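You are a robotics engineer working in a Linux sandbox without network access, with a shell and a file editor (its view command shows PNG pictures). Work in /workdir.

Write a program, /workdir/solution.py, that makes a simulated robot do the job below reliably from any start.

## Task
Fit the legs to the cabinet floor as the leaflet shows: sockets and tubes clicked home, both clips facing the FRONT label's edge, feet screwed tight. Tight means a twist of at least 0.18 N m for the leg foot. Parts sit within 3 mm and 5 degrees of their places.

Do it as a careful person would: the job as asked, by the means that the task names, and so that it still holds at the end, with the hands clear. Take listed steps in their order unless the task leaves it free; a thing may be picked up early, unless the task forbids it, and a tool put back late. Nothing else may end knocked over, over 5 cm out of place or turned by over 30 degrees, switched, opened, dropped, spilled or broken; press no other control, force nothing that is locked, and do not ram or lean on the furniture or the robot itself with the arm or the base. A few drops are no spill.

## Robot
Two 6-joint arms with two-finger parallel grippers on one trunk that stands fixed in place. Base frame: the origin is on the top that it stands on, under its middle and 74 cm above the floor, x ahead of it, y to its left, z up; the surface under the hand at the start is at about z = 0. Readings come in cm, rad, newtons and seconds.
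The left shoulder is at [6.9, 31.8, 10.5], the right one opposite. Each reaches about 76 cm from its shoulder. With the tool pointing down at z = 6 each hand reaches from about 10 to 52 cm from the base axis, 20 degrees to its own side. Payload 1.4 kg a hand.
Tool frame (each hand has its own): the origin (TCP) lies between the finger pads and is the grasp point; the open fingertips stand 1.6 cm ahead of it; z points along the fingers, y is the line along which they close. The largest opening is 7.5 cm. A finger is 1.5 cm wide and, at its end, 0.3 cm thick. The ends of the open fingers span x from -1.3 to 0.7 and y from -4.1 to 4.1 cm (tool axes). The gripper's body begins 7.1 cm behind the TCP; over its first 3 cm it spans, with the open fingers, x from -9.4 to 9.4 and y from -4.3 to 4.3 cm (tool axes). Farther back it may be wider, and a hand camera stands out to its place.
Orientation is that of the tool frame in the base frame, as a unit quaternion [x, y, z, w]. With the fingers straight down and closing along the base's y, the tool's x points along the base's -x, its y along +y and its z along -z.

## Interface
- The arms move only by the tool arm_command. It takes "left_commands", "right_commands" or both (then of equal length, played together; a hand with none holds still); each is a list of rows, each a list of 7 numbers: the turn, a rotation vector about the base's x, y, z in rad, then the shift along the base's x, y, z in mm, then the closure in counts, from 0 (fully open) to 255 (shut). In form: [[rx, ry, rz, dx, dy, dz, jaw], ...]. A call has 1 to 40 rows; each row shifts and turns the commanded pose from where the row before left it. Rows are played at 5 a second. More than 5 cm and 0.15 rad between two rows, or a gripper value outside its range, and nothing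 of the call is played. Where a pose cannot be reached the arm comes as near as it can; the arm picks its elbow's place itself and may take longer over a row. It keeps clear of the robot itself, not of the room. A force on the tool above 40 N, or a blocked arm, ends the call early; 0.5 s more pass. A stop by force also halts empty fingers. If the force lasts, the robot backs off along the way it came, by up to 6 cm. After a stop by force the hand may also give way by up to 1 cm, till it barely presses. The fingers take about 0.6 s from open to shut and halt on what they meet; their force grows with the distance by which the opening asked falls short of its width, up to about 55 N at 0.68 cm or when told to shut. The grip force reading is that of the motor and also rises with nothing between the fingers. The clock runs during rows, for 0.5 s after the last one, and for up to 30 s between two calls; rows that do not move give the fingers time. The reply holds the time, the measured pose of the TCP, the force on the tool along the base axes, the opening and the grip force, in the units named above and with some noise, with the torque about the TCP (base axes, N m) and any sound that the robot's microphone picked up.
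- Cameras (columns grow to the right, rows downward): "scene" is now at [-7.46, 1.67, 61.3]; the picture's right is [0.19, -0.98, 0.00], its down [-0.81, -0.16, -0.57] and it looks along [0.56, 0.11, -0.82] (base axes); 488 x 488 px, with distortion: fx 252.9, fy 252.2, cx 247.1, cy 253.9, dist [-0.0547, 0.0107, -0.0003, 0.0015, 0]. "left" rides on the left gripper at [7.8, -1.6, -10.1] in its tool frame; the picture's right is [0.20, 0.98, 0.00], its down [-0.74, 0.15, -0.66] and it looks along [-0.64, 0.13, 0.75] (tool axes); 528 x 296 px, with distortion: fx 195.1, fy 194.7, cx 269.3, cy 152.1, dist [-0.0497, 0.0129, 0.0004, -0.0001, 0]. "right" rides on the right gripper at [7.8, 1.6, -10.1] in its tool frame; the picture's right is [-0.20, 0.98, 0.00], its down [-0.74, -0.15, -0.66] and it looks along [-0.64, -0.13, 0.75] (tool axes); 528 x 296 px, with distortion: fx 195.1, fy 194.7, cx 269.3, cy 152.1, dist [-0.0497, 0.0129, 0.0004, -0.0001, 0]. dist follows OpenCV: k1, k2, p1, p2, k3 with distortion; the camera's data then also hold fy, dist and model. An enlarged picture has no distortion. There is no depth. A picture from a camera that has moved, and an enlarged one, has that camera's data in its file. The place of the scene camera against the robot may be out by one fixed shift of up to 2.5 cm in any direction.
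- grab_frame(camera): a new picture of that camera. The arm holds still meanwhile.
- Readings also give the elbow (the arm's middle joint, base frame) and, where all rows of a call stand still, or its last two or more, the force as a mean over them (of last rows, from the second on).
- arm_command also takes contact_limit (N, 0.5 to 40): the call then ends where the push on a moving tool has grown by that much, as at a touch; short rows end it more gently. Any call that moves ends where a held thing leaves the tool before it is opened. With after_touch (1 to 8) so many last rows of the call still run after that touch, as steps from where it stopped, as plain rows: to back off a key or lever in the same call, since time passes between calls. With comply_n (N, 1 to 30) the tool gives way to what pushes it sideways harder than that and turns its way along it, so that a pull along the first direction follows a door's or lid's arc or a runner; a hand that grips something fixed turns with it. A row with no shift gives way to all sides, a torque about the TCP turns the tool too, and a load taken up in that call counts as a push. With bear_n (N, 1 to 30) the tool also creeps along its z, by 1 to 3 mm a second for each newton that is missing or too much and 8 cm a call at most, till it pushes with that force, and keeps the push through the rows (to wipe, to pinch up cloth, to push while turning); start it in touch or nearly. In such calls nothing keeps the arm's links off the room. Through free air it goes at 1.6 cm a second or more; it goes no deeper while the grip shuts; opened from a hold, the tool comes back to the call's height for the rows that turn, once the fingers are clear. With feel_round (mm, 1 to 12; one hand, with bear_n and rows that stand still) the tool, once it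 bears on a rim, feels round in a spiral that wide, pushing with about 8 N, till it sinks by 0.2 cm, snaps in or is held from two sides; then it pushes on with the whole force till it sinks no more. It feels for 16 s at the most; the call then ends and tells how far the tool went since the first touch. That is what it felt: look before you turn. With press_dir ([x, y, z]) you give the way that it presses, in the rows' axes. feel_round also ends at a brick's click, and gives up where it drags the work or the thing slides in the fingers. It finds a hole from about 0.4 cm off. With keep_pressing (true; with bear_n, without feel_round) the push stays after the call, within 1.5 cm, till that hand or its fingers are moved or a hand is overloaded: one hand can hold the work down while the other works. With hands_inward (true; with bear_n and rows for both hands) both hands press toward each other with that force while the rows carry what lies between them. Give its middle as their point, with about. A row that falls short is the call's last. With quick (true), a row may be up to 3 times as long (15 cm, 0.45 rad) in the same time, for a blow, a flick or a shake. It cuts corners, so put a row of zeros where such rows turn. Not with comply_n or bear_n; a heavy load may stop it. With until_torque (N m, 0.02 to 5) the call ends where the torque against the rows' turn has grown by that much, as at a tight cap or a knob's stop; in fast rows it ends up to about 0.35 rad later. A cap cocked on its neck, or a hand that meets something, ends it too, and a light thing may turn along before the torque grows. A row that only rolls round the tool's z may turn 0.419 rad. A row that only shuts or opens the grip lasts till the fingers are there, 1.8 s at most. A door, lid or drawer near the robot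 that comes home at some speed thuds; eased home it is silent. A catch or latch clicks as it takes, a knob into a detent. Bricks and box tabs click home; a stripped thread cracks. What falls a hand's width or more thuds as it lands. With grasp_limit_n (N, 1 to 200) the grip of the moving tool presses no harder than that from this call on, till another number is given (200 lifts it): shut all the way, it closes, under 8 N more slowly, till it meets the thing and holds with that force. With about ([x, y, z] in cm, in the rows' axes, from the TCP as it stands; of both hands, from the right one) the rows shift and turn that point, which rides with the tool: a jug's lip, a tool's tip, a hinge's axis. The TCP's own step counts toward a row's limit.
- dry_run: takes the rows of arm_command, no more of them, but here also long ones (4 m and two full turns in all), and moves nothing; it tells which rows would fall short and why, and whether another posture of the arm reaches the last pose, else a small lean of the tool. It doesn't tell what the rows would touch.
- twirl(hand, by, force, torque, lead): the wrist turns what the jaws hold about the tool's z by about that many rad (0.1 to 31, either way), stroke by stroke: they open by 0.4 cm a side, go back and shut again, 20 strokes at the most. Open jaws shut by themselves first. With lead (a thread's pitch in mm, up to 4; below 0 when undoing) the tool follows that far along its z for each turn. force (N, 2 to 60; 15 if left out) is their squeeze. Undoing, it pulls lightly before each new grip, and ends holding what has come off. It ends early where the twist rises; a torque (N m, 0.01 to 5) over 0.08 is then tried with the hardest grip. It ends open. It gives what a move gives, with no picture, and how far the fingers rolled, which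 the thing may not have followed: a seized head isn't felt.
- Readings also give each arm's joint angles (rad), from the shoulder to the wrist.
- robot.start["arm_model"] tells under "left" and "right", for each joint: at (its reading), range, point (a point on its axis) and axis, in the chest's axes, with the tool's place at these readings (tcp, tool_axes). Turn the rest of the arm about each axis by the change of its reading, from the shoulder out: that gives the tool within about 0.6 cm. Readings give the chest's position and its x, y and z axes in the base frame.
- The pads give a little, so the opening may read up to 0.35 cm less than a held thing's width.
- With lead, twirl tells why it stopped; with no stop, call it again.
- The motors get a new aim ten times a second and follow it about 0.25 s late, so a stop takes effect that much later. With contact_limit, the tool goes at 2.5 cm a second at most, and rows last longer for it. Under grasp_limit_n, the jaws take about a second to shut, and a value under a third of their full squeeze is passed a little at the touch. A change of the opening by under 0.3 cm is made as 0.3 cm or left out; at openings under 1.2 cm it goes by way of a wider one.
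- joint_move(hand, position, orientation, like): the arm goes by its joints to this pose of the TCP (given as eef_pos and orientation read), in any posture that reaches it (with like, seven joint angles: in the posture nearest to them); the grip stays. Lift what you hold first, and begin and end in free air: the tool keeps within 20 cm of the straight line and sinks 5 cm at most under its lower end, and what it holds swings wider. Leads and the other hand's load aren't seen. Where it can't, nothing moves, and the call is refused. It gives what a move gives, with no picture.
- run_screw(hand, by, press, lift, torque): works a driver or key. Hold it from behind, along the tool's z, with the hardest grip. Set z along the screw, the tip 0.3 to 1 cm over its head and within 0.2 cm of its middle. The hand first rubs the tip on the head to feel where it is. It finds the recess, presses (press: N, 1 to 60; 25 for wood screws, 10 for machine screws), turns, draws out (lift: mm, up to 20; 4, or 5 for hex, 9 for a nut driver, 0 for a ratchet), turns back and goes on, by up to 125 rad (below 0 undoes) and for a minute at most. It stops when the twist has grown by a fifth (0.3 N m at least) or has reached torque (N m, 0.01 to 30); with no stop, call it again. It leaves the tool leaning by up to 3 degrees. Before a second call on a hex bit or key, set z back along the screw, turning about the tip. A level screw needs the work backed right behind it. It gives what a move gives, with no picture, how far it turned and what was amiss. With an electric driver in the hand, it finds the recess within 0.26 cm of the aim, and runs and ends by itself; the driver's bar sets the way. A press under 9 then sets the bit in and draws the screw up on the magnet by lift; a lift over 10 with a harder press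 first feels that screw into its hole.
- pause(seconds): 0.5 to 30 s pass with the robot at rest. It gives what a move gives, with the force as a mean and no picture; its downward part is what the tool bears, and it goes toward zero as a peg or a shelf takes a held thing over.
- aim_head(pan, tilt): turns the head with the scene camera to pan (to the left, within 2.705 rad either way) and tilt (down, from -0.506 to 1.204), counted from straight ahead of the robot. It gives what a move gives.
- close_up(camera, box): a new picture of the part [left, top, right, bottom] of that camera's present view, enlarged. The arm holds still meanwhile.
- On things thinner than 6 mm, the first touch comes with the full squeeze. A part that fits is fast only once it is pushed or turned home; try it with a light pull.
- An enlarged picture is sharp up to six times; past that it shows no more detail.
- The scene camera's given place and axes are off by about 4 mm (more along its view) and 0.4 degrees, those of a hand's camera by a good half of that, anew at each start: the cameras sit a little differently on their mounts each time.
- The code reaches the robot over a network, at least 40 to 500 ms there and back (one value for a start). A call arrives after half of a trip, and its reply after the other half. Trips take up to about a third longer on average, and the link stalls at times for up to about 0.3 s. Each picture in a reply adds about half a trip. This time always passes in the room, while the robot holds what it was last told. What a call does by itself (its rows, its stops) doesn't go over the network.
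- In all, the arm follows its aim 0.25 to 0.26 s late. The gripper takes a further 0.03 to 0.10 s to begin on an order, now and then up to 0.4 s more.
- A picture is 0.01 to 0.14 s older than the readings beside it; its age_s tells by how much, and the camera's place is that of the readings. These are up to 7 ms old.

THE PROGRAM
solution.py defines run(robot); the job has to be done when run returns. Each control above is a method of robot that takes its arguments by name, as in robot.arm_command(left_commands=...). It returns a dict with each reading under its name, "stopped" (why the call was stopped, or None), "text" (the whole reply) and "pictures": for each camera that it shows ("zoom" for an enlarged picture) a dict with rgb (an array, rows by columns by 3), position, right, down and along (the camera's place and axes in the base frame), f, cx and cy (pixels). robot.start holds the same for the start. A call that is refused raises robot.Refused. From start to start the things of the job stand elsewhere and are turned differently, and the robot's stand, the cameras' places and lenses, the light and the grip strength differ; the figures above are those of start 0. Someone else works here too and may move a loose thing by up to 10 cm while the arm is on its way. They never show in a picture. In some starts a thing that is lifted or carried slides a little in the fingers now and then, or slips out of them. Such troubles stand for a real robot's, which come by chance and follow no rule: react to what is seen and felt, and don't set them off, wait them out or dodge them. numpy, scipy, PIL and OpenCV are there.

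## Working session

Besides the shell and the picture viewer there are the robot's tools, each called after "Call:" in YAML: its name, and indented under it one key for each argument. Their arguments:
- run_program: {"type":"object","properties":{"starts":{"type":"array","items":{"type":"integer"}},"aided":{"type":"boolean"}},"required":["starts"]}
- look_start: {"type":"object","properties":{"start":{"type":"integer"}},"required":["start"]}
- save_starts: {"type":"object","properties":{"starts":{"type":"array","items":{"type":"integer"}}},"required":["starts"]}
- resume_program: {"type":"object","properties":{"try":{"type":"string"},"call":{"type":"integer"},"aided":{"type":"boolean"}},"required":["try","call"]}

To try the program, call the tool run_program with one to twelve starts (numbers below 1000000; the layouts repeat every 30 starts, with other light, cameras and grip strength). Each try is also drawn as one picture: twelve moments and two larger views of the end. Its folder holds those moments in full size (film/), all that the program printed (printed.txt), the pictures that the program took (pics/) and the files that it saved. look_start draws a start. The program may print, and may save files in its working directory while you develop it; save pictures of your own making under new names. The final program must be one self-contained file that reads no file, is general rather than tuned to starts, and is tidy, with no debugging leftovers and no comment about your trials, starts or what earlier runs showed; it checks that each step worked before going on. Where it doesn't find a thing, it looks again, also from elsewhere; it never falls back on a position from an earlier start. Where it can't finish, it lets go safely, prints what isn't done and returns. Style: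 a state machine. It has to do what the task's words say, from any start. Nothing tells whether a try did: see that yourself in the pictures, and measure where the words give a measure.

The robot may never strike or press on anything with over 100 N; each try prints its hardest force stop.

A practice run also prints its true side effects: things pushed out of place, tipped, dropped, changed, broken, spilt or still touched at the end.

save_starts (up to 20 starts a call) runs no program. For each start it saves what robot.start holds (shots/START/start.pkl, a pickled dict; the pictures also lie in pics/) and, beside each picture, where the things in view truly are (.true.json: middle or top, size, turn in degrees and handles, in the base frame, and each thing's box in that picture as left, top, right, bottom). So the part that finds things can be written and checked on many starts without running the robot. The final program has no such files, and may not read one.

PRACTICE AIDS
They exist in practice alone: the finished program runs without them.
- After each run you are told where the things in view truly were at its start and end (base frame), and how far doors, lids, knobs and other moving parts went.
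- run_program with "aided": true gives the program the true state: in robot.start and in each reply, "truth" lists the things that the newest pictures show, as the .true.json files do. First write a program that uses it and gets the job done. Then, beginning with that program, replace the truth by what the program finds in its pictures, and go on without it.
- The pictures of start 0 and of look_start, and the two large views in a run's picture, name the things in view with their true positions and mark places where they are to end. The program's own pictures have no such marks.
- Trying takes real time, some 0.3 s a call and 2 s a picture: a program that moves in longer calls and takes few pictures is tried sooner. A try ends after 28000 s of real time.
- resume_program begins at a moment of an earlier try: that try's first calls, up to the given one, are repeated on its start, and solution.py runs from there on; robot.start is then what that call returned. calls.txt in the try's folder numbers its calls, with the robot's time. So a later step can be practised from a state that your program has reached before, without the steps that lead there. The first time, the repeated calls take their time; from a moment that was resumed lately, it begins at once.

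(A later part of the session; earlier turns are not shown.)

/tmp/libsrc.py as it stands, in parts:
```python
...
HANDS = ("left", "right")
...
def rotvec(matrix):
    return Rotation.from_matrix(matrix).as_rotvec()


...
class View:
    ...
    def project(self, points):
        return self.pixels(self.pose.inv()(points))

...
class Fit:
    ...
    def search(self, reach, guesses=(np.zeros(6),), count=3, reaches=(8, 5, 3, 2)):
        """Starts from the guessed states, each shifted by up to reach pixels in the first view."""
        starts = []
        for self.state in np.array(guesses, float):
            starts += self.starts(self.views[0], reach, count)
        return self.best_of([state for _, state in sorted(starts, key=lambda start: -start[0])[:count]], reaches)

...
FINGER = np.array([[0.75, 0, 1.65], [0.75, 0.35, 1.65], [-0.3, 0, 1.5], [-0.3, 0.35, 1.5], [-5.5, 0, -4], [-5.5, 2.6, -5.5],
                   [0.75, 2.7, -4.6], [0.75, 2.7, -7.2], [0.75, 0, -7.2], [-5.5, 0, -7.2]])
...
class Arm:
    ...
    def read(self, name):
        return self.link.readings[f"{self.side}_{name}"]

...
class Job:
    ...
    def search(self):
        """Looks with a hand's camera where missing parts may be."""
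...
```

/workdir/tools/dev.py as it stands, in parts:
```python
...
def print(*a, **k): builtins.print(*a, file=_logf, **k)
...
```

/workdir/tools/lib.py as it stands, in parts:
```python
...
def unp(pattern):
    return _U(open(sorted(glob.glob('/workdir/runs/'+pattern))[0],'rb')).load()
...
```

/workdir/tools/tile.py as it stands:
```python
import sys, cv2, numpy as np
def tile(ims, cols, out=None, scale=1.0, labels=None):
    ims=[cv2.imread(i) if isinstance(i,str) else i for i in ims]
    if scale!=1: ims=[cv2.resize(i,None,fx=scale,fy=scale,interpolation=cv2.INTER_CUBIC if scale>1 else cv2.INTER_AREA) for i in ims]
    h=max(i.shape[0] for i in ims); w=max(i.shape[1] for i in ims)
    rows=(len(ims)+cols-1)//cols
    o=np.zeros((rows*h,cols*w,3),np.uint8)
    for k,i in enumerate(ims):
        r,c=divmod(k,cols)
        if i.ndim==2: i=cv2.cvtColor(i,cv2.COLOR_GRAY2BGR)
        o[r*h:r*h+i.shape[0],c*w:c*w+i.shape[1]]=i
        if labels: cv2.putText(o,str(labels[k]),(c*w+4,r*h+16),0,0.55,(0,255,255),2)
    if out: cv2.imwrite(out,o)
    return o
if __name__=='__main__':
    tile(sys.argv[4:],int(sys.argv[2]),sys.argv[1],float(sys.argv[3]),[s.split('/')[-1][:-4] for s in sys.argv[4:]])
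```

```bash
cd /workdir && for s in 46 38 39; do echo == $s; head -30 runs/039_start$s/log.txt | cut -c1-220; done
```

```text
== 46
[3] t=0 SURVEY 
     add m0.89 n222 [ 2.4  1.7 -0.5  0.1 -0.3  0.1] (1) f001
     add m0.88 n515 [ 2.  -0.4  0.9 -0.  -0.1  0.1] (1) f002
[32] t=26 CALIBRATE 
     add m0.93 n227 [-1.9 -1.4 -0.9 -0.1  0.1 -0. ] (1) f003
     add m0.92 n203 [ 1.4  0.9 -1.3  0.1 -0.2  0. ] (1) f004
     add m0.92 n218 [ 1.1  1.5  0.3 -0.  -0.2  0.1] (1) f005
     add m0.91 n197 [-0.7  1.8  0.4  0.  -0.   0.1] (1) f006
     add m0.83 n207 [11.9  4.   2.5  3.   0.2 -2.3] (1) f007
Setback: there is no free way for the left arm
[36] t=34 RECOVER 
      truth [('floor', 27.0, -19.0, 1.1, 0), ('clip', 35.5, 9.9, 0.9, 0), ('clip', 49.1, 12.2, 0.9, 0), ('tube', 15.8, -45.5, 4.4, 0), ('foot', 51.7, -49.2, 2.3, 0), ('tube', 22.9, -46.1, 4.4, 0), ('foot', 17.5, -66.3, 2
[38] t=38 SURVEY 
     add m0.87 n214 [  5.9  11.2 -10.3  -0.3  -0.4   0.1] (1) f008
     add m0.89 n519 [ 1.   2.5  1.1  0.1 -0.   0.1] (1) f009
[61] t=59 CALIBRATE 
     add m0.93 n227 [-1.  -0.2 -1.8  0.   0.1 -0. ] (1) f010
     add m0.92 n204 [ 2.3  0.9 -1.5  0.1 -0.2  0.1] (1) f011
     add m0.92 n216 [ 0.9  2.  -0.3  0.1 -0.1  0.1] (1) f012
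     add m0.92 n194 [ 0.3  1.7  0.3  0.  -0.1  0.1] (1) f013
     add m0.83 n209 [12.2  4.9  2.1  3.1  0.1 -2.4] (1) f014
Setback: there is no free way for the left arm
[65] t=67 RECOVER 
      truth [('floor', 27.0, -19.0, 1.1, 0), ('clip', 35.5, 9.9, 0.9, 0), ('clip', 49.1, 12.2, 0.9, 0), ('tube', 15.8, -45.5, 4.4, 0), ('foot', 51.7, -49.2, 2.3, 0), ('tube', 22.9, -46.1, 4.4, 0), ('foot', 17.5, -66.3, 2
[67] t=71 SURVEY 
     add m0.88 n214 [  6.2  11.2 -10.4  -0.4  -0.4   0.1] (1) f015
     add m0.89 n519 [ 1.   2.5  1.2  0.1 -0.   0.1] (1) f016
[90] t=93 CALIBRATE 
     add m0.93 n226 [-1.1 -1.3 -1.9 -0.   0.1  0. ] (1) f017
     add m0.92 n204 [ 2.4  1.  -1.4  0.1 -0.2  0.1] (1) f018
== 38
[3] t=0 SURVEY 
     add m0.96 n208 [ 5.9  3.3  3.   0.2 -0.4  0.2] (1) f001
     add m0.96 n510 [ 4.8  2.   0.2  0.1 -0.3  0. ] (1) f002
[32] t=28 CALIBRATE 
     add m0.96 n212 [-1.9  0.  -2.2  0.  -0.   0. ] (1) f003
     add m0.95 n203 [ 1.5  1.4 -0.4  0.2 -0.2  0.1] (1) f004
     add m0.95 n214 [ 0.9  1.2  1.2  0.1 -0.1  0.1] (1) f005
     add m0.96 n228 [ 0.3  1.5  1.   0.1 -0.   0.1] (1) f006
     add m0.74 n218 [0.7 9.5 6.  1.6 4.9 0.2] (1) f007
Setback: there is no free way for the left arm
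[36] t=37 RECOVER 
      truth [('floor', 32.0, -19.0, 1.1, 0), ('clip', 52.8, 9.5, 0.9, 0), ('clip', 57.7, 19.0, 0.9, 0), ('socket', 26.4, 8.7, 1.9, 0), ('tube', 19.0, -44.4, 4.4, 0), ('foot', 12.1, -52.1, 2.3, 0), ('tube', 27.5, -45.1, 4
[38] t=41 SURVEY 
     add m0.94 n201 [ 0.4  9.6 -5.2 -0.2 -1.   0.3] (1) f008
     add m0.96 n513 [ 1.1  3.9  1.2  0.2 -0.1  0.1] (1) f009
[61] t=64 CALIBRATE 
     add m0.95 n218 [-2.4 -0.  -2.9  0.1 -0.1  0. ] (1) f010
     add m0.95 n202 [ 1.7  1.1 -0.6  0.1 -0.2  0.1] (1) f011
     add m0.96 n216 [ 0.5  1.3  0.6  0.1 -0.1  0.1] (1) f012
     add m0.95 n218 [-0.2  1.6  0.2  0.1  0.   0. ] (1) f013
     add m0.74 n218 [0.4 7.8 5.1 1.6 5.  0.5] (1) f014
Setback: there is no free way for the left arm
[65] t=73 RECOVER 
      truth [('floor', 32.0, -19.0, 1.1, 0), ('clip', 52.8, 9.5, 0.9, 0), ('clip', 57.7, 19.0, 0.9, 0), ('socket', 26.4, 8.7, 1.9, 0), ('tube', 19.0, -44.4, 4.4, 0), ('foot', 12.1, -52.1, 2.3, 0), ('tube', 27.5, -45.1, 4
[67] t=77 SURVEY 
     add m0.94 n201 [-0.3  8.8 -4.4 -0.2 -1.   0.3] (1) f015
     add m0.96 n512 [ 1.1  3.8  1.3  0.2 -0.1  0.1] (1) f016
[90] t=101 CALIBRATE 
     add m0.96 n220 [-3.3 -0.7 -2.4  0.  -0.   0. ] (1) f017
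     add m0.95 n202 [ 1.5  1.2 -0.5  0.1 -0.2  0.1] (1) f018
== 39
[3] t=0 SURVEY 
     add m0.94 n181 [ 3.   1.   8.3  0.  -0.3  0.1] (1) f001
     add m0.95 n506 [-0.7  1.5  2.7  0.   0.1 -0.1] (1) f002
[32] t=31 CALIBRATE 
     add m0.95 n225 [-1.6 -1.4 -1.6  0.1 -0.1 -0. ] (1) f003
     add m0.94 n179 [ 0.9  1.1 -1.5  0.1 -0.1  0.1] (1) f004
     add m0.94 n189 [ 1.4  1.3 -0.3  0.  -0.   0.1] (1) f005
     add m0.95 n228 [ 0.8  0.7  0.3 -0.   0.   0.1] (1) f006
     add m0.59 n236 [13.8  0.7 -2.5  4.3 -0.9  2.8] (1) f007
Setback: there is no free way for the left arm
[36] t=40 RECOVER 
      truth [('floor', 32.0, -14.0, 1.1, 0), ('clip', 45.4, 14.1, 0.9, 0), ('clip', 55.6, 19.0, 0.9, 0), ('tube', 26.2, -41.9, 4.4, 0), ('foot', 13.7, -38.9, 2.3, 0), ('tube', 32.3, -41.4, 4.4, 0), ('foot', 26.6, -57.7, 
[38] t=44 SURVEY 
     add m0.94 n177 [ 1.1  2.9  7.2 -0.1 -0.3  0.1] (1) f008
     add m0.95 n506 [-1.   1.4  2.5  0.   0.1 -0. ] (1) f009
[61] t=69 CALIBRATE 
     add m0.95 n225 [-1.9 -1.  -1.4  0.3 -0.1 -0.1] (1) f010
     add m0.94 n178 [ 0.7  1.3 -1.   0.1 -0.1  0.1] (1) f011
     add m0.94 n189 [ 1.7  0.9 -0.2 -0.  -0.1  0.1] (1) f012
     add m0.95 n228 [ 1.1  1.6 -0.3  0.  -0.   0.1] (1) f013
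     add m0.58 n236 [14.1 -0.  -2.1  4.5 -0.8  2.9] (1) f014
Setback: there is no free way for the left arm
[65] t=78 RECOVER 
      truth [('floor', 32.0, -14.0, 1.1, 0), ('clip', 45.4, 14.1, 0.9, 0), ('clip', 55.6, 19.0, 0.9, 0), ('tube', 26.2, -41.9, 4.4, 0), ('foot', 13.7, -38.9, 2.3, 0), ('tube', 32.3, -41.4, 4.4, 0), ('foot', 26.6, -57.7, 
[67] t=82 SURVEY 
     add m0.93 n177 [ 2.4  3.3  6.5 -0.1 -0.2  0.1] (1) f015
     add m0.96 n506 [-0.4  1.5  2.5  0.   0.1 -0. ] (1) f016
[90] t=107 CALIBRATE 
     add m0.95 n224 [-1.7 -1.3 -1.7  0.3 -0.1 -0. ] (1) f017
     add m0.94 n179 [ 0.9  1.3 -1.3  0.1 -0.1  0. ] (1) f018
```

```bash
cd /workdir && grep -n -A42 "^\[571\]" runs/039_start47/log.txt | cut -c1-230; grep -n -B14 -A14 "^\[179\]" runs/039_start47/log.txt | cut -c1-260
```

```text
338:[571] t=847 SCREW the back right foot
339-     site m0.75 n1293 [-7.2  4.6 -1.5  0.1  0.4 -0.1] (1) f096 o0.87/305
340-     seated m0.76 n369 [-0.4 -0.2  8.5 -0.  -0.2 -0. ] (3) f097
341-     settle [ 0.3  0.2  3.4  0.1 -0.4 -0.1]
342-     settle [ 0.  -0.5  0.4 -0.1 -0.3 -0.1]
343-     grip F[-0.8, -0.8, 4.2] M[0.06, 0.09, 0.08] w5.2
344-     bear (3.0,) [-0.1 -5.1  0.6 -1.3 -0.2  0.3] F[3.6, -3.8, 4.2] M[-0.14, 0.0, 0.1] w5.18
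345-     grip F[5.2, 1.0, 2.4] M[0.05, 0.06, -0.02] w5.22
346-     bear (3.0,) [-0.4 -6.4 -0.3 -1.4 -0.1  0.6] F[2.8, -3.8, 4.4] M[-0.24, -0.32, 0.12] w5.22
347-     grip F[5.3, 0.7, 2.3] M[0.03, 0.07, -0.06] w5.26
348-     bear (3.0,) [-0.5 -5.3 -0.4 -1.4 -0.3  0.1] F[5.6, -3.5, 4.2] M[-0.12, -0.02, 0.14] w5.26
349-     grip F[5.4, 2.0, 2.7] M[0.02, 0.01, -0.08] w5.18
350-     bear (3.0,) [-1.  -6.8 -0.7 -1.4  0.1 -0.1] F[4.7, -3.8, 5.7] M[-0.09, 0.07, 0.14] w5.18
351-     grip F[4.1, 1.2, 1.5] M[-0.03, 0.04, -0.09] w5.22
352-      ~ 595 920.8 arm_command stopped in row 27 (right hand): the held thing left the tool; the commanded pose is now the measured one stopped in row 27 (right hand): the held thing left the tool; the commanded pose is now the
353-     bear (3.0,) [  7.1 -37.1  -4.   -8.    1.4  43.5] F[0.7, -1.1, -0.5] M[0.03, 0.05, 0.04] w0.59
354-Setback: the right hand closed to 0.0 cm, not to 5.2 cm
355-[597] t=922 RECOVER 
356-      truth [('floor', 32.0, -19.0, 1.1, 0), ('clip', 23.7, -4.5, 7.7, 0), ('clip', 23.7, -33.5, 7.7, 0), ('socket', 40.0, -33.5, 3.0, 0), ('tube', 40.0, -33.5, 6.8, 0), ('foot', 40.0, -4.5, 10.9, 0), ('socket', 24.5, -4.5, 3.
357-[599] t=925 SURVEY 
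358-[625] t=944 TAKE_STOCK 
359-     board [ 30.68 -19.03   2.  ] -0.018 leaflet [ 47.97 -20.37   0.  ] holder [ 32.56 -58.35   2.2 ]
360-      [('foot', 37.5, -72.3, 0, 0.66)] cpu 13.8
361-[625] t=944 SCREW the back right foot
362-     site m0.74 n1288 [-7.6  3.7 -1.2  0.   0.3 -0.3] (1) f098 o0.89/304
363-     seated m0.76 n355 [-0.2 -0.2 -0.4  0.  -0.2 -0. ] (3) f099
364-     settle [ 2.1  0.3  3.   0.1 -0.3 -0.1]
365-     settle [-0.6  0.6 -0.1  0.2  0.1 -0. ]
366-     grip F[2.3, -0.7, 0.2] M[-0.05, 0.06, -0.03] w5.2
367-      ~ 635 973.9 arm_command stopped in row 4 (right hand): the torque grew by the amount asked; the commanded pose is now the measured one stopped in row 4 (right hand): the torque grew by the amount asked; the commanded pos
368-     bear (3.0,) [   0.4   -0.7   -2.5   -1.8    0.1 -125.9] F[5.4, 1.4, 4.2] M[0.06, 0.08, -0.41] w5.22
369-     grip F[0.5, 0.0, 0.8] M[-0.02, -0.04, -0.07] w5.2
370-     exert (6.0, 0.95) [-0.9 -0.4 -1.   0.3 -0.  -1.2] F[-1.0, -0.1, 4.0] M[-0.1, 0.19, 0.65] w5.2
371-     exert (0.0,) [ 0.5 -0.1  0.9 -0.2 -0.1  0.3] F[2.0, 0.8, 1.8] M[0.04, 0.04, 0.08] w5.2
372-     site m0.74 n1292 [-7.5  3.8 -0.6 -0.1  0.1 -0.3] (1) f100 o0.87/277
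373-     seated m0.75 n353 [-0.3 -0.2 -1.   0.  -0.4  0. ] (3) f101
374-[644] t=981 PICK right the front right foot at [ 37.5 -72.3   2.3] tilt 0 grasp 28 w5.2 tool 28 stand None
375-     part m0.80 n284 [ -3.1 -14.2   3.9  -0.8  -0.    0. ] (1) f102
376-     settle [-0.7  0.1  1.1  0.1  0.2  0.2]
377-     settle [-0.4 -1.   2.  -0.2  0.1 -0.1]
378-     grip F[-3.0, 2.1, -0.9] M[-0.08, -0.07, 0.07] w5.15
379-[652] t=997 CARRY 
380-[653] t=1001 ALIGN 
93-     exert (28,) [-3.1  0.6 -3.1  0.   0.8  0.1] F[0.2, -0.5, 22.2] M[0.22, 0.34, 0.09] w4.06
94-      ~ 158 218.2 arm_command None heard: snap
95-     exert (35,) [-3.9  0.5 -5.1  0.1  0.8 -0. ] F[-2.2, -0.1, 25.8] M[0.28, 0.3, 0.04] w4.06
96-     exert (0.0,) [-0.   0.  -0.4  0.1 -0.2 -0.1] F[-2.2, 0.9, -0.2] M[0.0, -0.08, -0.02] w4.06
97-[161] t=222 PICK right the back left tube at [ 28.4 -45.6   2.1] tilt 84 grasp 75 w3.4 tool 9 stand [ 21.81 -14.21   3.67]
98-     part m0.83 n193 [-8.  -6.3 -1.  -0.4  0.1 -0.2] (1) f035
99-     settle [ 0.2 -1.3  2.8 -0.3 -0.2  0.2]
100-     settle [-1.4  0.4  0.1  0.2  0.4 -0.1]
101-     grip F[0.0, 0.5, 4.4] M[0.09, 0.07, 0.09] w3.23
102-[167] t=238 CARRY 
103-[168] t=242 SET_DOWN 
104-     held m0.80 n194 [-0.3 -0.7 -0.4 -0.2 -0.3  0.7] (1) f036
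105-     site m0.98 n342 [-8.5 -4.5 -1.4 -0.4  0.4  0. ] (1) f037 o0.98/342
106-     exert (0.0,) [ 0.1 -0.4  1.1 -0.   0.  -0.1] F[-1.0, 0.0, -0.9] M[-0.01, 0.01, 0.01] w3.25
107:[179] t=252 PICK right the back left tube at [ 24.  -18.    4.1] tilt 84 grasp 44 w3.4 tool 40 stand None
108-     part m0.24 n231 [-19.4  -7.7  -1.3  -0.1  -0.1  -5.9] (1) f038
109-Setback: the tube is no longer at [ 24.  -18.    4.1]
110-[183] t=255 RECOVER 
111-      truth [('floor', 32.0, -19.0, 1.1, 0), ('clip', 51.1, 9.0, 0.9, 0), ('clip', 44.3, 21.0, 0.9, 0), ('socket', 40.0, -33.5, 3.0, 0), ('tube', 21.2, -48.8, 4.4, 0), ('foot', 55.8, -52.4, 2.3, 0), ('socket', 24.5, -4.5, 3.0, 0), ('tube', 23.2, -19.1, 4.1
112-[185] t=260 SURVEY 
113-[211] t=279 TAKE_STOCK 
114-     board [ 30.65 -19.07   2.  ] -0.02 leaflet [ 47.85 -20.44   0.  ] holder [ 32.5  -58.35   2.2 ]
115-      [('clip', 50.5, 8.5, 0, 0.84), ('tube', 19.3, -48.4, 0, 0.82), ('tube', 21.9, -19.1, 84, 0.81), ('tube', 36.9, -45.9, 0, 0.81), ('clip', 43.9, 20.6, 0, 0.81), ('tube', 52.0, -45.0, 0, 0.76), ('foot', 53.6, -52.7, 0, 0.65), ('foot', 13.0, -59.2, 0, 0.
116-[211] t=279 PICK right the back left tube at [ 52.  -45.    4.4] tilt 0 grasp 28 w3.4 tool 28 stand None
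117-     part m0.78 n271 [11.3 -3.1 13.6 -0.6 -2.1  0. ] (1) f039
118-[215] t=304 PICK right the back left tube at [ 53.1 -45.3   5.7] tilt 2 grasp 28 w3.4 tool 30 stand None
119-     part m0.80 n275 [ -6.5   5.  -11.    0.8   1.5   0. ] (1) f040
120-     settle [-2.6  0.5 -1.4  0.3  0.7 -0.4]
121-     settle [ 0.9 -0.9  0.5 -0.2 -0.5 -0. ]
```

```bash
cd /workdir && grep -n -B8 -A12 "other arm" runs/039_start43/log.txt | cut -c1-230; grep -n -B3 -A3 "resync" runs/039_start40/log.txt runs/039_start48/log.txt | cut -c1-230
```

```text
276-     bear (3.0,) [ 1.3 -2.9 -1.2 -0.5 -0.  87.7] F[-1.5, -0.8, -1.3] M[-0.03, 0.05, -0.05] w5.18
277-     grip F[1.4, 0.4, 1.1] M[0.0, 0.02, 0.02] w5.16
278-     exert (6.0, 0.95) [ 0.6 -0.8 -0.6 -0.2 -0.1 -0.6] F[-0.7, -0.5, 4.7] M[0.1, 0.03, 0.78] w5.16
279-     exert (0.0,) [-0.3  0.9  0.6  0.2  0.   0.5] F[-0.6, 0.9, 0.9] M[0.03, -0.02, 0.09] w5.16
280-     site m0.68 n827 [ 1.  -1.2  1.5  0.3  0.  -0.2] (1) f086 o0.92/184
281-     seated m0.73 n353 [-0.1 -0.  -0.7  0.  -0.1  0. ] (3) f087
282-[460] t=682 PICK left the front left foot at [ 16.6 -26.3   2.3] tilt 0 grasp 52 w5.2 tool 52 stand None
283-     part m0.58 n297 [-7.4 -1.3  7.1 -0.7  0.8 -0. ] (1) f088
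284:      ~ 465 692.8 arm_command None left hand out of reach, approached as far as the arm can: row 3 (row 3: the arm would meet the other arm; short by 1.8 cm and 0.017 rad)
285-      ~ resync after follow 6 465 [ 0.   -0.02 -0.1   0.12 -0.01 -0.  ]
286-     settle [ 0.9  1.6 -1.8  0.7  0.1  0.1]
287-     settle [ 1.1  0.2  0.3  0.  -0.2 -0. ]
288-     grip F[-3.4, 8.3, 0.0] M[-0.05, -0.08, 0.11] w5.21
289-[472] t=701 CARRY 
290-[473] t=706 ALIGN 
291-     held m0.69 n216 [-0.4 -0.4 -0.9 -0.1 -0.7  0.2] (1) f089
292-     site m0.66 n1586 [ 1.  -1.5  2.  -0.   0.3 -0.2] (1) f090 o0.92/208
293-[477] t=710 INSERT true off [-4.  0. 59.] thought [-0.1  0.6 33.1] yaw -13.0
294-     enter True [ 0.4  0.2 13.6 -0.2  0.2 -0.3] F[-0.8, 0.1, 2.2] M[-0.03, 0.14, 0.07] w5.21
295-     bear (2.0,) [-0.3  0.7  0.6  0.3 -0.2  0.2] F[-0.9, 3.4, 4.6] M[-0.07, 0.02, -0.09] w5.21
296-     exert (0.0,) [-0.1  0.2 -0.  -0.  -0.1  0. ] F[-0.1, -1.7, -0.1] M[-0.04, -0.01, 0.01] w5.21
runs/039_start40/log.txt-57-     exert (28,) [-2.2 -0.4 -3.9 -0.1  0.6 -0.2] F[0.1, -0.8, 24.4] M[0.25, -0.13, 0.0] w4.16
runs/039_start40/log.txt-58-     exert (0.0,) [-0.3 -0.1  0.  -0.  -0.  -0.2] F[-0.8, 0.8, -0.6] M[-0.01, -0.09, -0.03] w4.16
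runs/039_start40/log.txt-59-[105] t=156 PICK right the back right socket at [20.5 19.3  1.8] tilt 0 grasp 20 w4.3 tool 20 stand None
runs/039_start40/log.txt:60:      ~ resync after follow 28 107 [ 0.   -0.03  0.05 -0.03 -0.01 -0.01]
runs/039_start40/log.txt-61-     part m0.80 n477 [-3.   3.6  6.1  0.3  0.5 -0. ] (1) f025
runs/039_start40/log.txt-62-     settle [-0.9  1.5  0.4  0.3  0.   0.1]
runs/039_start40/log.txt-63-     settle [ 0.3 -0.2  1.5  0.1  0.   0.1]
--
runs/039_start40/log.txt-231-[369] t=547 SET_CLIP 
runs/039_start40/log.txt-232-     bear (6.0,) [-3.2  1.  -1.6  0.2  0.1 -0.2] F[-3.6, 8.2, 4.6] M[-0.1, 0.04, 0.05] w5.75
runs/039_start40/log.txt-233-     exert (0.0,) [ 2.  -0.3  2.5 -0.3 -0.3  0.3] F[2.0, -3.6, 2.2] M[0.06, 0.0, 0.08] w5.75
runs/039_start40/log.txt:234:      ~ resync after follow 5 373 [ 0.   -0.02  0.04 -0.02  0.    0.  ]
runs/039_start40/log.txt-235-     site m0.77 n997 [-2.2 -4.1  5.4 -0.6  0.1  0.1] (1) f067 o0.92/77
runs/039_start40/log.txt-236-     seated m0.78 n333 [-0.  -0.4 -0.6  0.2  0.   1.2] (5) f068
runs/039_start40/log.txt-237-[376] t=553 PICK left the back left foot at [ 13.6 -19.7   2. ] tilt 63 grasp 36 w5.2 tool 29 stand None
--
runs/039_start48/log.txt-220-     settle [ 2.  -1.3  3.  -0.3 -0.6  0.1]
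runs/039_start48/log.txt-221-     settle [-0.1 -0.   1.4 -0.1  0.1 -0.3]
runs/039_start48/log.txt-222-     grip F[1.0, -0.8, -0.3] M[-0.03, -0.04, 0.09] w5.25
runs/039_start48/log.txt:223:      ~ resync after follow 4 351 [ 0.   -0.01  0.04 -0.02  0.    0.  ]
runs/039_start48/log.txt-224-[351] t=524 CARRY 
runs/039_start48/log.txt-225-[353] t=531 ALIGN 
runs/039_start48/log.txt-226-     held m0.75 n355 [ 0.3  1.4 -0.   0.3  0.  -0.3] (1) f064
```

```bash
cd /workdir && cat > tools/an17.py <<'E'
import glob,re,sys
for run in sorted(sum((glob.glob('/workdir/runs/%s*'%a) for a in sys.argv[1:]),[])):
    L=open(run+'/log.txt').read().split('\n'); out=[]
    for i,l in enumerate(L):
        if re.match(r'\[\d+\] t=\d+ SCREW',l):
            s=''; j=i+1; lat=0
            while j<len(L) and L[j].startswith(' '):
                x=L[j].strip()
                if 'torque grew' in x: s+='T'+re.search(r'row (\d+)',x)[1]
                elif 'left the tool' in x: s+='LEFT'
                elif x.startswith('bear'):
                    e=[float(v) for v in re.search(r'\) \[(.*?)\]',x)[1].split()]; m=float(re.search(r'M\[.*, (.*?)\]',x)[1]); lat=max(lat,(e[0]**2+e[1]**2)**.5) if abs(e[5])<5 else lat
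                    s+='.' if m<0.25 else '(%.2f)'%m
                elif x.startswith('exert (6'): s+='[%s]'%re.search(r'M\[.*, (.*?)\]',x)[1]
                j+=1
            out.append('%s l%.0f'%(s,lat))
    if out: print(run.split('/')[-1][4:],' | '.join(out))
E
python3 tools/an17.py 036 037 039
```

```text
start13 ....T24.[0.53] l4 | ....T15.[0.76] l5 | .......T5.[0.43][0.42][0.41][0.62] l7 |  l0 | ....T23.[0.71] l4
start14 .......T14.[0.79] l9 | ....T20.[0.77] l3 | ....T8.[0.09]T17.[0.72] l7 | ....T14.[0.41][0.42][0.44][0.76] l2
start16 ......T21.[0.39][0.43][0.84] l5 | ....T18.[0.37][0.42][0.74] l3 | ...T5.[0.12].T22.[0.72] l2 | .....(0.40)[0.43][0.38][0.59] l2
start19 ........T15.[0.77] l5 | ....T19.[0.7] l1 | ...T34.[0.13]T23.[0.79] l3 | ....T14.[0.4][0.39][0.4][0.59] l2
start31 ........T5.[0.43][0.57] l3 | ....T20.[0.73] l2 | ....T19.[0.79] l1 | ....T12.[0.71] l3
start5 ........T18.[0.77] l7 | ....T20.[0.46][0.44][0.59] l4 | .....T8.[0.72] l5 | ....T15.[0.39][0.43][0.58] l3
start6 .......(0.26)T5.[0.79] l9 | ....T18.[0.77] l7 | ....T25.[0.71] l4 | ....T14.[0.44][0.41][0.39][0.6] l4
start7 ....(0.43)[0.39][0.71] l3 |  l0 | ....T22.[0.73] l2 | ....T22.[0.77] l1 | ......T13.[0.74] l0
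start8 .......T10.[0.41][0.44][0.46][0.45][0.57] l7 | ....T19.[0.79] l8 | ....T19.[0.77] l6 | ....T17.[0.44][0.65] l7
start9 ........T10.[0.4][0.47][0.43][0.37][0.6] l10 | ....T23.[0.48][0.81] l8 | ....T23.[0.77] l7 | ....T16.[0.75] l7
start11 ........T18.[0.79] l5 | ....T19.[0.77] l2 | ....T28.[0.75] l2 | ....T16.[0.69] l2
start30 ...T4.[0.1]T27.[0.13]T30.[0.65] l2 | ....T14.[0.42][0.38][0.69] l2 | ........T11.[0.46][0.43][0.44][0.85] l3
start32 .......T12.[0.77] l7 | ....T20.[0.75] l5 | ....T22.[0.74] l3
start33 .......T10.[0.44][0.43][0.45][0.68] l8 | ....T22.[0.72] l4 | ....T5.[0.13]T19.[0.73] l3 | ....T18.[0.39][0.58] l4
start34 ........T13.[0.42][0.62] l7 | ....T22.[0.78] l5 | ....T23.[0.4][0.73] l4 | ....T16.[0.75] l5
start35 ........T17.[0.4][0.42][0.7] l4 | ....T21.[0.45][0.4][0.54] l1 | .....T11.[0.75] l2 | ....T16.[0.81] l1
start37 ....(0.37)[0.53] l4 | ....T22.[0.78] l2 | ....T23.[0.81] l2 | .................(0.34)[0.38][0.45][0.45][0.48][0.43]T4.[0.7] l1
start4 .......T12.[0.81] l10 | ....T22.[0.75] l6 | ....T23.[0.45][0.79] l6 | ....T15.[0.5][0.78] l7
start41 ........T13.[0.7] l1 | ....T20.[0.39][0.69] l3 | ....T28.[0.73] l2 | ....T15.[0.38][0.44][0.75] l3
start42 ....T25.[0.85] l2 | ....T14.[0.42][0.41][0.43][0.56] l2 | ........T5.[0.42][0.7] l2 | ....T22.[0.7] l2
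start43 ....T22.[0.75] l3
start49 .......T11.[0.41][0.4][0.79] l7 | ....T19.[0.68] l4 | ....T23.[0.77] l2 | ....T15.[0.79] l2
start10 .......T11.[0.4][0.42][0.61] l9 | ....T20.[0.78] l3 | ....T10.[0.15]T12.[0.78] l2 | ....T16.[0.71] l2
start30 ....T29.[0.44][0.61] l3 | ....T16.[0.69] l3 | ........T10.[0.41][0.44][0.44][0.56] l4 | ...T5.[0.12].T22.[0.75] l2
start32 .......T11.[0.4][0.54] l8 | ....T19.[0.73] l3 | ...T8.[0.12].T4.[0.11]T22.[0.8] l2 | ....T12.[0.79] l2
start40 .......T11.[0.41][0.46][0.46][0.86] l8 | ....T19.[0.74] l3 | ....T25.[0.75] l2 | ....T14.[0.4][0.41][0.57] l2
start43 ...T4.[0.12]T5.[0.12].T22.[0.78] l4 | ....T15.[0.71] l2 | ......T23.[0.73] l4 | ....T26.[0.45][0.65] l2
start44 .......T16.[0.79] l8 | ....T21.[0.59] l3 | ....T23.[0.72] l0 | ....T13.[0.34][0.38][0.42][0.42][0.42]T4.[0.74] l2
start45 ........T5.[0.37][0.42][0.75] l3 | ....T18.[0.68] l3 | ....T22.[0.76] l5 | ....T14.[0.41][0.53] l5
start47 .......T16.[0.48][0.75] l9 | ....T21.[0.75] l9 | ....LEFT. l7 | T4.[0.65] l0 | ....T12.[0.75] l8
start48 ........T7.[0.78] l5 | ....T22.[0.75] l2 | ...T6.[0.08]T8.[0.12].T7.[0.09]T12.[0.24]T5.[0.83] l5 | ....T13.[0.26]T5.[0.78] l3
```

```bash
cd /workdir && cat > tools/an18.py <<'E'
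import glob,re,sys
for run in sys.argv[1:]:
    L=open('/workdir/runs/'+run+'/log.txt').read().split('\n'); print(run,[l.strip() for l in L if l.strip().startswith(('left [','right ['))][-2:])
    for i,l in enumerate(L):
        if re.match(r'\[\d+\] t=\d+ SCREW',l):
            s=''; j=i+1
            while j<len(L) and L[j].startswith(' '):
                x=L[j].strip()
                if x.startswith('bear'):
                    e=[float(v) for v in re.search(r'\) \[(.*?)\]',x)[1].split()]; F=re.search(r'F\[(.*?)\]',x)[1].split(',')
                    s+=' (%.0f,%.0f%s)'%(e[0],e[1],'@%.0f'%e[5] if abs(e[5])>5 else '')
                j+=1
            print('   ',l[-16:],s)
E
python3 tools/an18.py 036_start6 036_start8 036_start9 037_start4 039_start47 037_start34 039_start10
```

```text
036_start6 ['left [-0.4   0.19 -0.06 -1.17 -1.95 -1.55] [-0.02  0.24  0.5 ]', 'right [ 0.11  0.21  0.13 -0.77 -0.26  0.72] [ 0.31 -0.03 -0.08]']
    e back left foot  (4,-6) (5,-7) (4,-7) (3,-7) (4,-7) (3,-6) (3,-6) (3,-6) (0,0@114)
     front left foot  (2,-4) (4,-6) (3,-6) (3,-5) (6,3@124)
     back right foot  (-1,-3) (-1,-3) (-1,-4) (-1,-4) (2,-5@58)
    front right foot  (-1,-3) (-1,-4) (-2,-4) (-1,-3) (3,-2@159)
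036_start8 ['left [-0.6  -0.49 -0.01 -2.03  1.47  4.12] [-0.1   0.04  0.27]', 'right [-1.11  0.36  0.21  0.9  -2.19  0.73] [-0.17  0.05  0.04]']
    e back left foot  (-0,-6) (0,-6) (0,-6) (0,-6) (1,-6) (1,-6) (1,-6) (0,-1@83)
     front left foot  (4,-5) (4,-6) (4,-5) (3,-5) (7,1@118)
     back right foot  (-2,-4) (-3,-5) (-3,-5) (-3,-4) (4,-4@118)
    front right foot  (-5,-5) (-5,-5) (-5,-5) (-5,-5) (4,-2@145)
036_start9 ['left [-1.33  0.    0.16 -4.19 -0.28 -2.85] [-0.09  0.27  0.41]', 'right [-1.44 -0.17 -0.13  0.81 -1.3   0.93] [ 0.15  0.29 -0.02]']
    e back left foot  (4,-8) (4,-8) (5,-8) (4,-7) (4,-8) (4,-8) (5,-8) (4,-8) (3,-0@70)
     front left foot  (4,-6) (4,-6) (4,-6) (4,-6) (6,-1@86)
     back right foot  (-0,-4) (-1,-6) (-1,-6) (-1,-5) (2,-5@82)
    front right foot  (-2,-5) (-3,-6) (-2,-6) (-3,-6) (5,-1@151)
037_start4 ['left [-1.97  0.15 -0.34 -0.74 -2.9   2.09] [-0.12 -0.1   0.01]', 'right [-0.14  0.   -0.19  1.98 -0.06 -3.48] [ 0.21  0.21 -0.02]']
    e back left foot  (6,-6) (7,-7) (7,-8) (7,-7) (6,-8) (6,-7) (6,-7) (7,-0@74)
     front left foot  (4,0) (5,-1) (6,-2) (5,-1) (7,3@84)
     back right foot  (2,-5) (2,-6) (2,-6) (1,-6) (4,-3@81)
    front right foot  (-1,-4) (-1,-5) (-2,-6) (-1,-4) (7,-0@153)
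039_start47 ['left [-2.17 -0.42  0.85 -0.68 -1.5   2.05] [-0.04 -0.2  -0.35]', 'right [-0.93 -0.09  1.14  4.46 -0.83  0.36] [0.16 0.32 0.54]']
    e back left foot  (3,-7) (3,-7) (4,-7) (4,-8) (4,-8) (3,-7) (3,-7) (4,-5@29)
     front left foot  (6,-4) (7,-6) (6,-5) (6,-5) (9,2@104)
     back right foot  (-0,-5) (-0,-6) (-0,-5) (-1,-7) (7,-37@44)
     back right foot  (0,-1@-126)
    front right foot  (-3,-7) (-3,-7) (-4,-7) (-4,-7) (4,-1@179)
037_start34 ['left [-2.18  0.61 -0.27 -1.26 -3.22  1.7 ] [ 0.07 -0.03  0.1 ]', 'right [-0.34  0.25  0.24  1.3  -0.27 -3.6 ] [0.22 0.3  0.44]']
    e back left foot  (5,-5) (5,-5) (4,-5) (3,-4) (4,-5) (4,-5) (4,-5) (3,-4) (4,-2@43)
     front left foot  (4,-1) (4,-2) (4,-1) (5,-2) (7,3@90)
     back right foot  (2,-2) (1,-3) (1,-3) (0,-4) (2,-1@81)
    front right foot  (-1,-3) (-1,-4) (-2,-4) (-1,-4) (5,-0@150)
039_start10 ['left [ 0.56  0.5   0.15  3.19 -2.57  1.43] [0.03 0.19 0.56]', 'right [ 1.77 -0.49 -0.36 -0.42 -0.08 -0.64] [ 0.11 -0.01 -0.8 ]']
    e back left foot  (-4,-5) (-5,-6) (-4,-5) (-5,-8) (-4,-6) (-4,-6) (-4,-6) (-0,-4@76)
     front left foot  (1,-2) (2,-2) (0,-2) (0,-2) (1,-1@112)
     back right foot  (1,2) (1,1) (1,0) (1,0) (2,1@-175) (2,1@114)
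    front right foot  (-1,2) (-1,2) (-1,1) (-1,1) (0,2@143)
```

```bash
cd /workdir/tools && cat > t29.py <<'E'
from lib import *
ims=[]
for run in ('039_start47','039_start10','039_start32','039_start43','039_start44','039_start40'):
    L=open(f'../runs/{run}/log.txt').read()
    import re
    n=int(re.findall(r'\[(\d+)\] t=\d+ INSPECT',L)[0]); name,j=unp(f'{run}/s{n:04d}.pkl')
    for side in HANDS:
        a=j.arms[side]; v=j.eyes.wide[side]; 
        k=4; im=cv2.resize((255*(v.rgb[...,::-1]/255.)**.5).astype(np.uint8),None,fx=k,fy=k,interpolation=cv2.INTER_CUBIC)
        for col,M in (((0,0,255),a.mount@a.mount_error),((0,255,0),a.mount)):
            v.pose=M
            for s in (-1,1):
                P=(FINGER+[0,7.5/2,0])*[1,s,1]; U=(v.project(P)+.5)*k-.5
                for i,l in ((0,1),(1,3),(3,2),(2,0),(0,8),(2,4),(1,6)): cv2.line(im,tuple(U[i].astype(int).tolist()),tuple(U[l].astype(int).tolist()),col,1)
        ims.append(im[520:960,680:1500]); print(run,side,(a.mount@a.mount_error).p-a.mount.p,np.degrees(rotvec(a.mount_error.R)))
cv2.imwrite('../view/fing.png',np.vstack([np.hstack(ims[i:i+2]) for i in (0,2,4)]))
E
python3 t29.py
```

```text
039_start47 left [ 0.364 -0.12  -0.134] [-0.212  0.075  0.197]
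039_start47 right [-0.616  0.033  0.202] [-0.503 -0.018 -0.064]
039_start10 left [-0.497  0.13   0.297] [-0.422 -0.122 -0.068]
039_start10 right [ 0.495  0.211 -0.596] [-0.22   0.143  0.025]
039_start32 left [-0.053 -0.273  0.042] [-0.291  0.03   0.027]
039_start32 right [-0.084  0.141 -0.128] [-0.428  0.017 -0.041]
039_start43 left [-0.223 -0.094  0.149] [-0.334 -0.13   0.18 ]
039_start43 right [ 0.109 -0.171 -0.154] [-0.195 -0.037  0.087]
039_start44 left [-0.103  0.313  0.079] [-0.178  0.238  0.125]
039_start44 right [ 0.198  0.008 -0.19 ] [-0.043 -0.139 -0.127]
039_start40 left [-0.24   0.124  0.467] [-0.393  0.044  0.063]
039_start40 right [-0.125  0.446 -0.178] [-0.099  0.21  -0.107]
```

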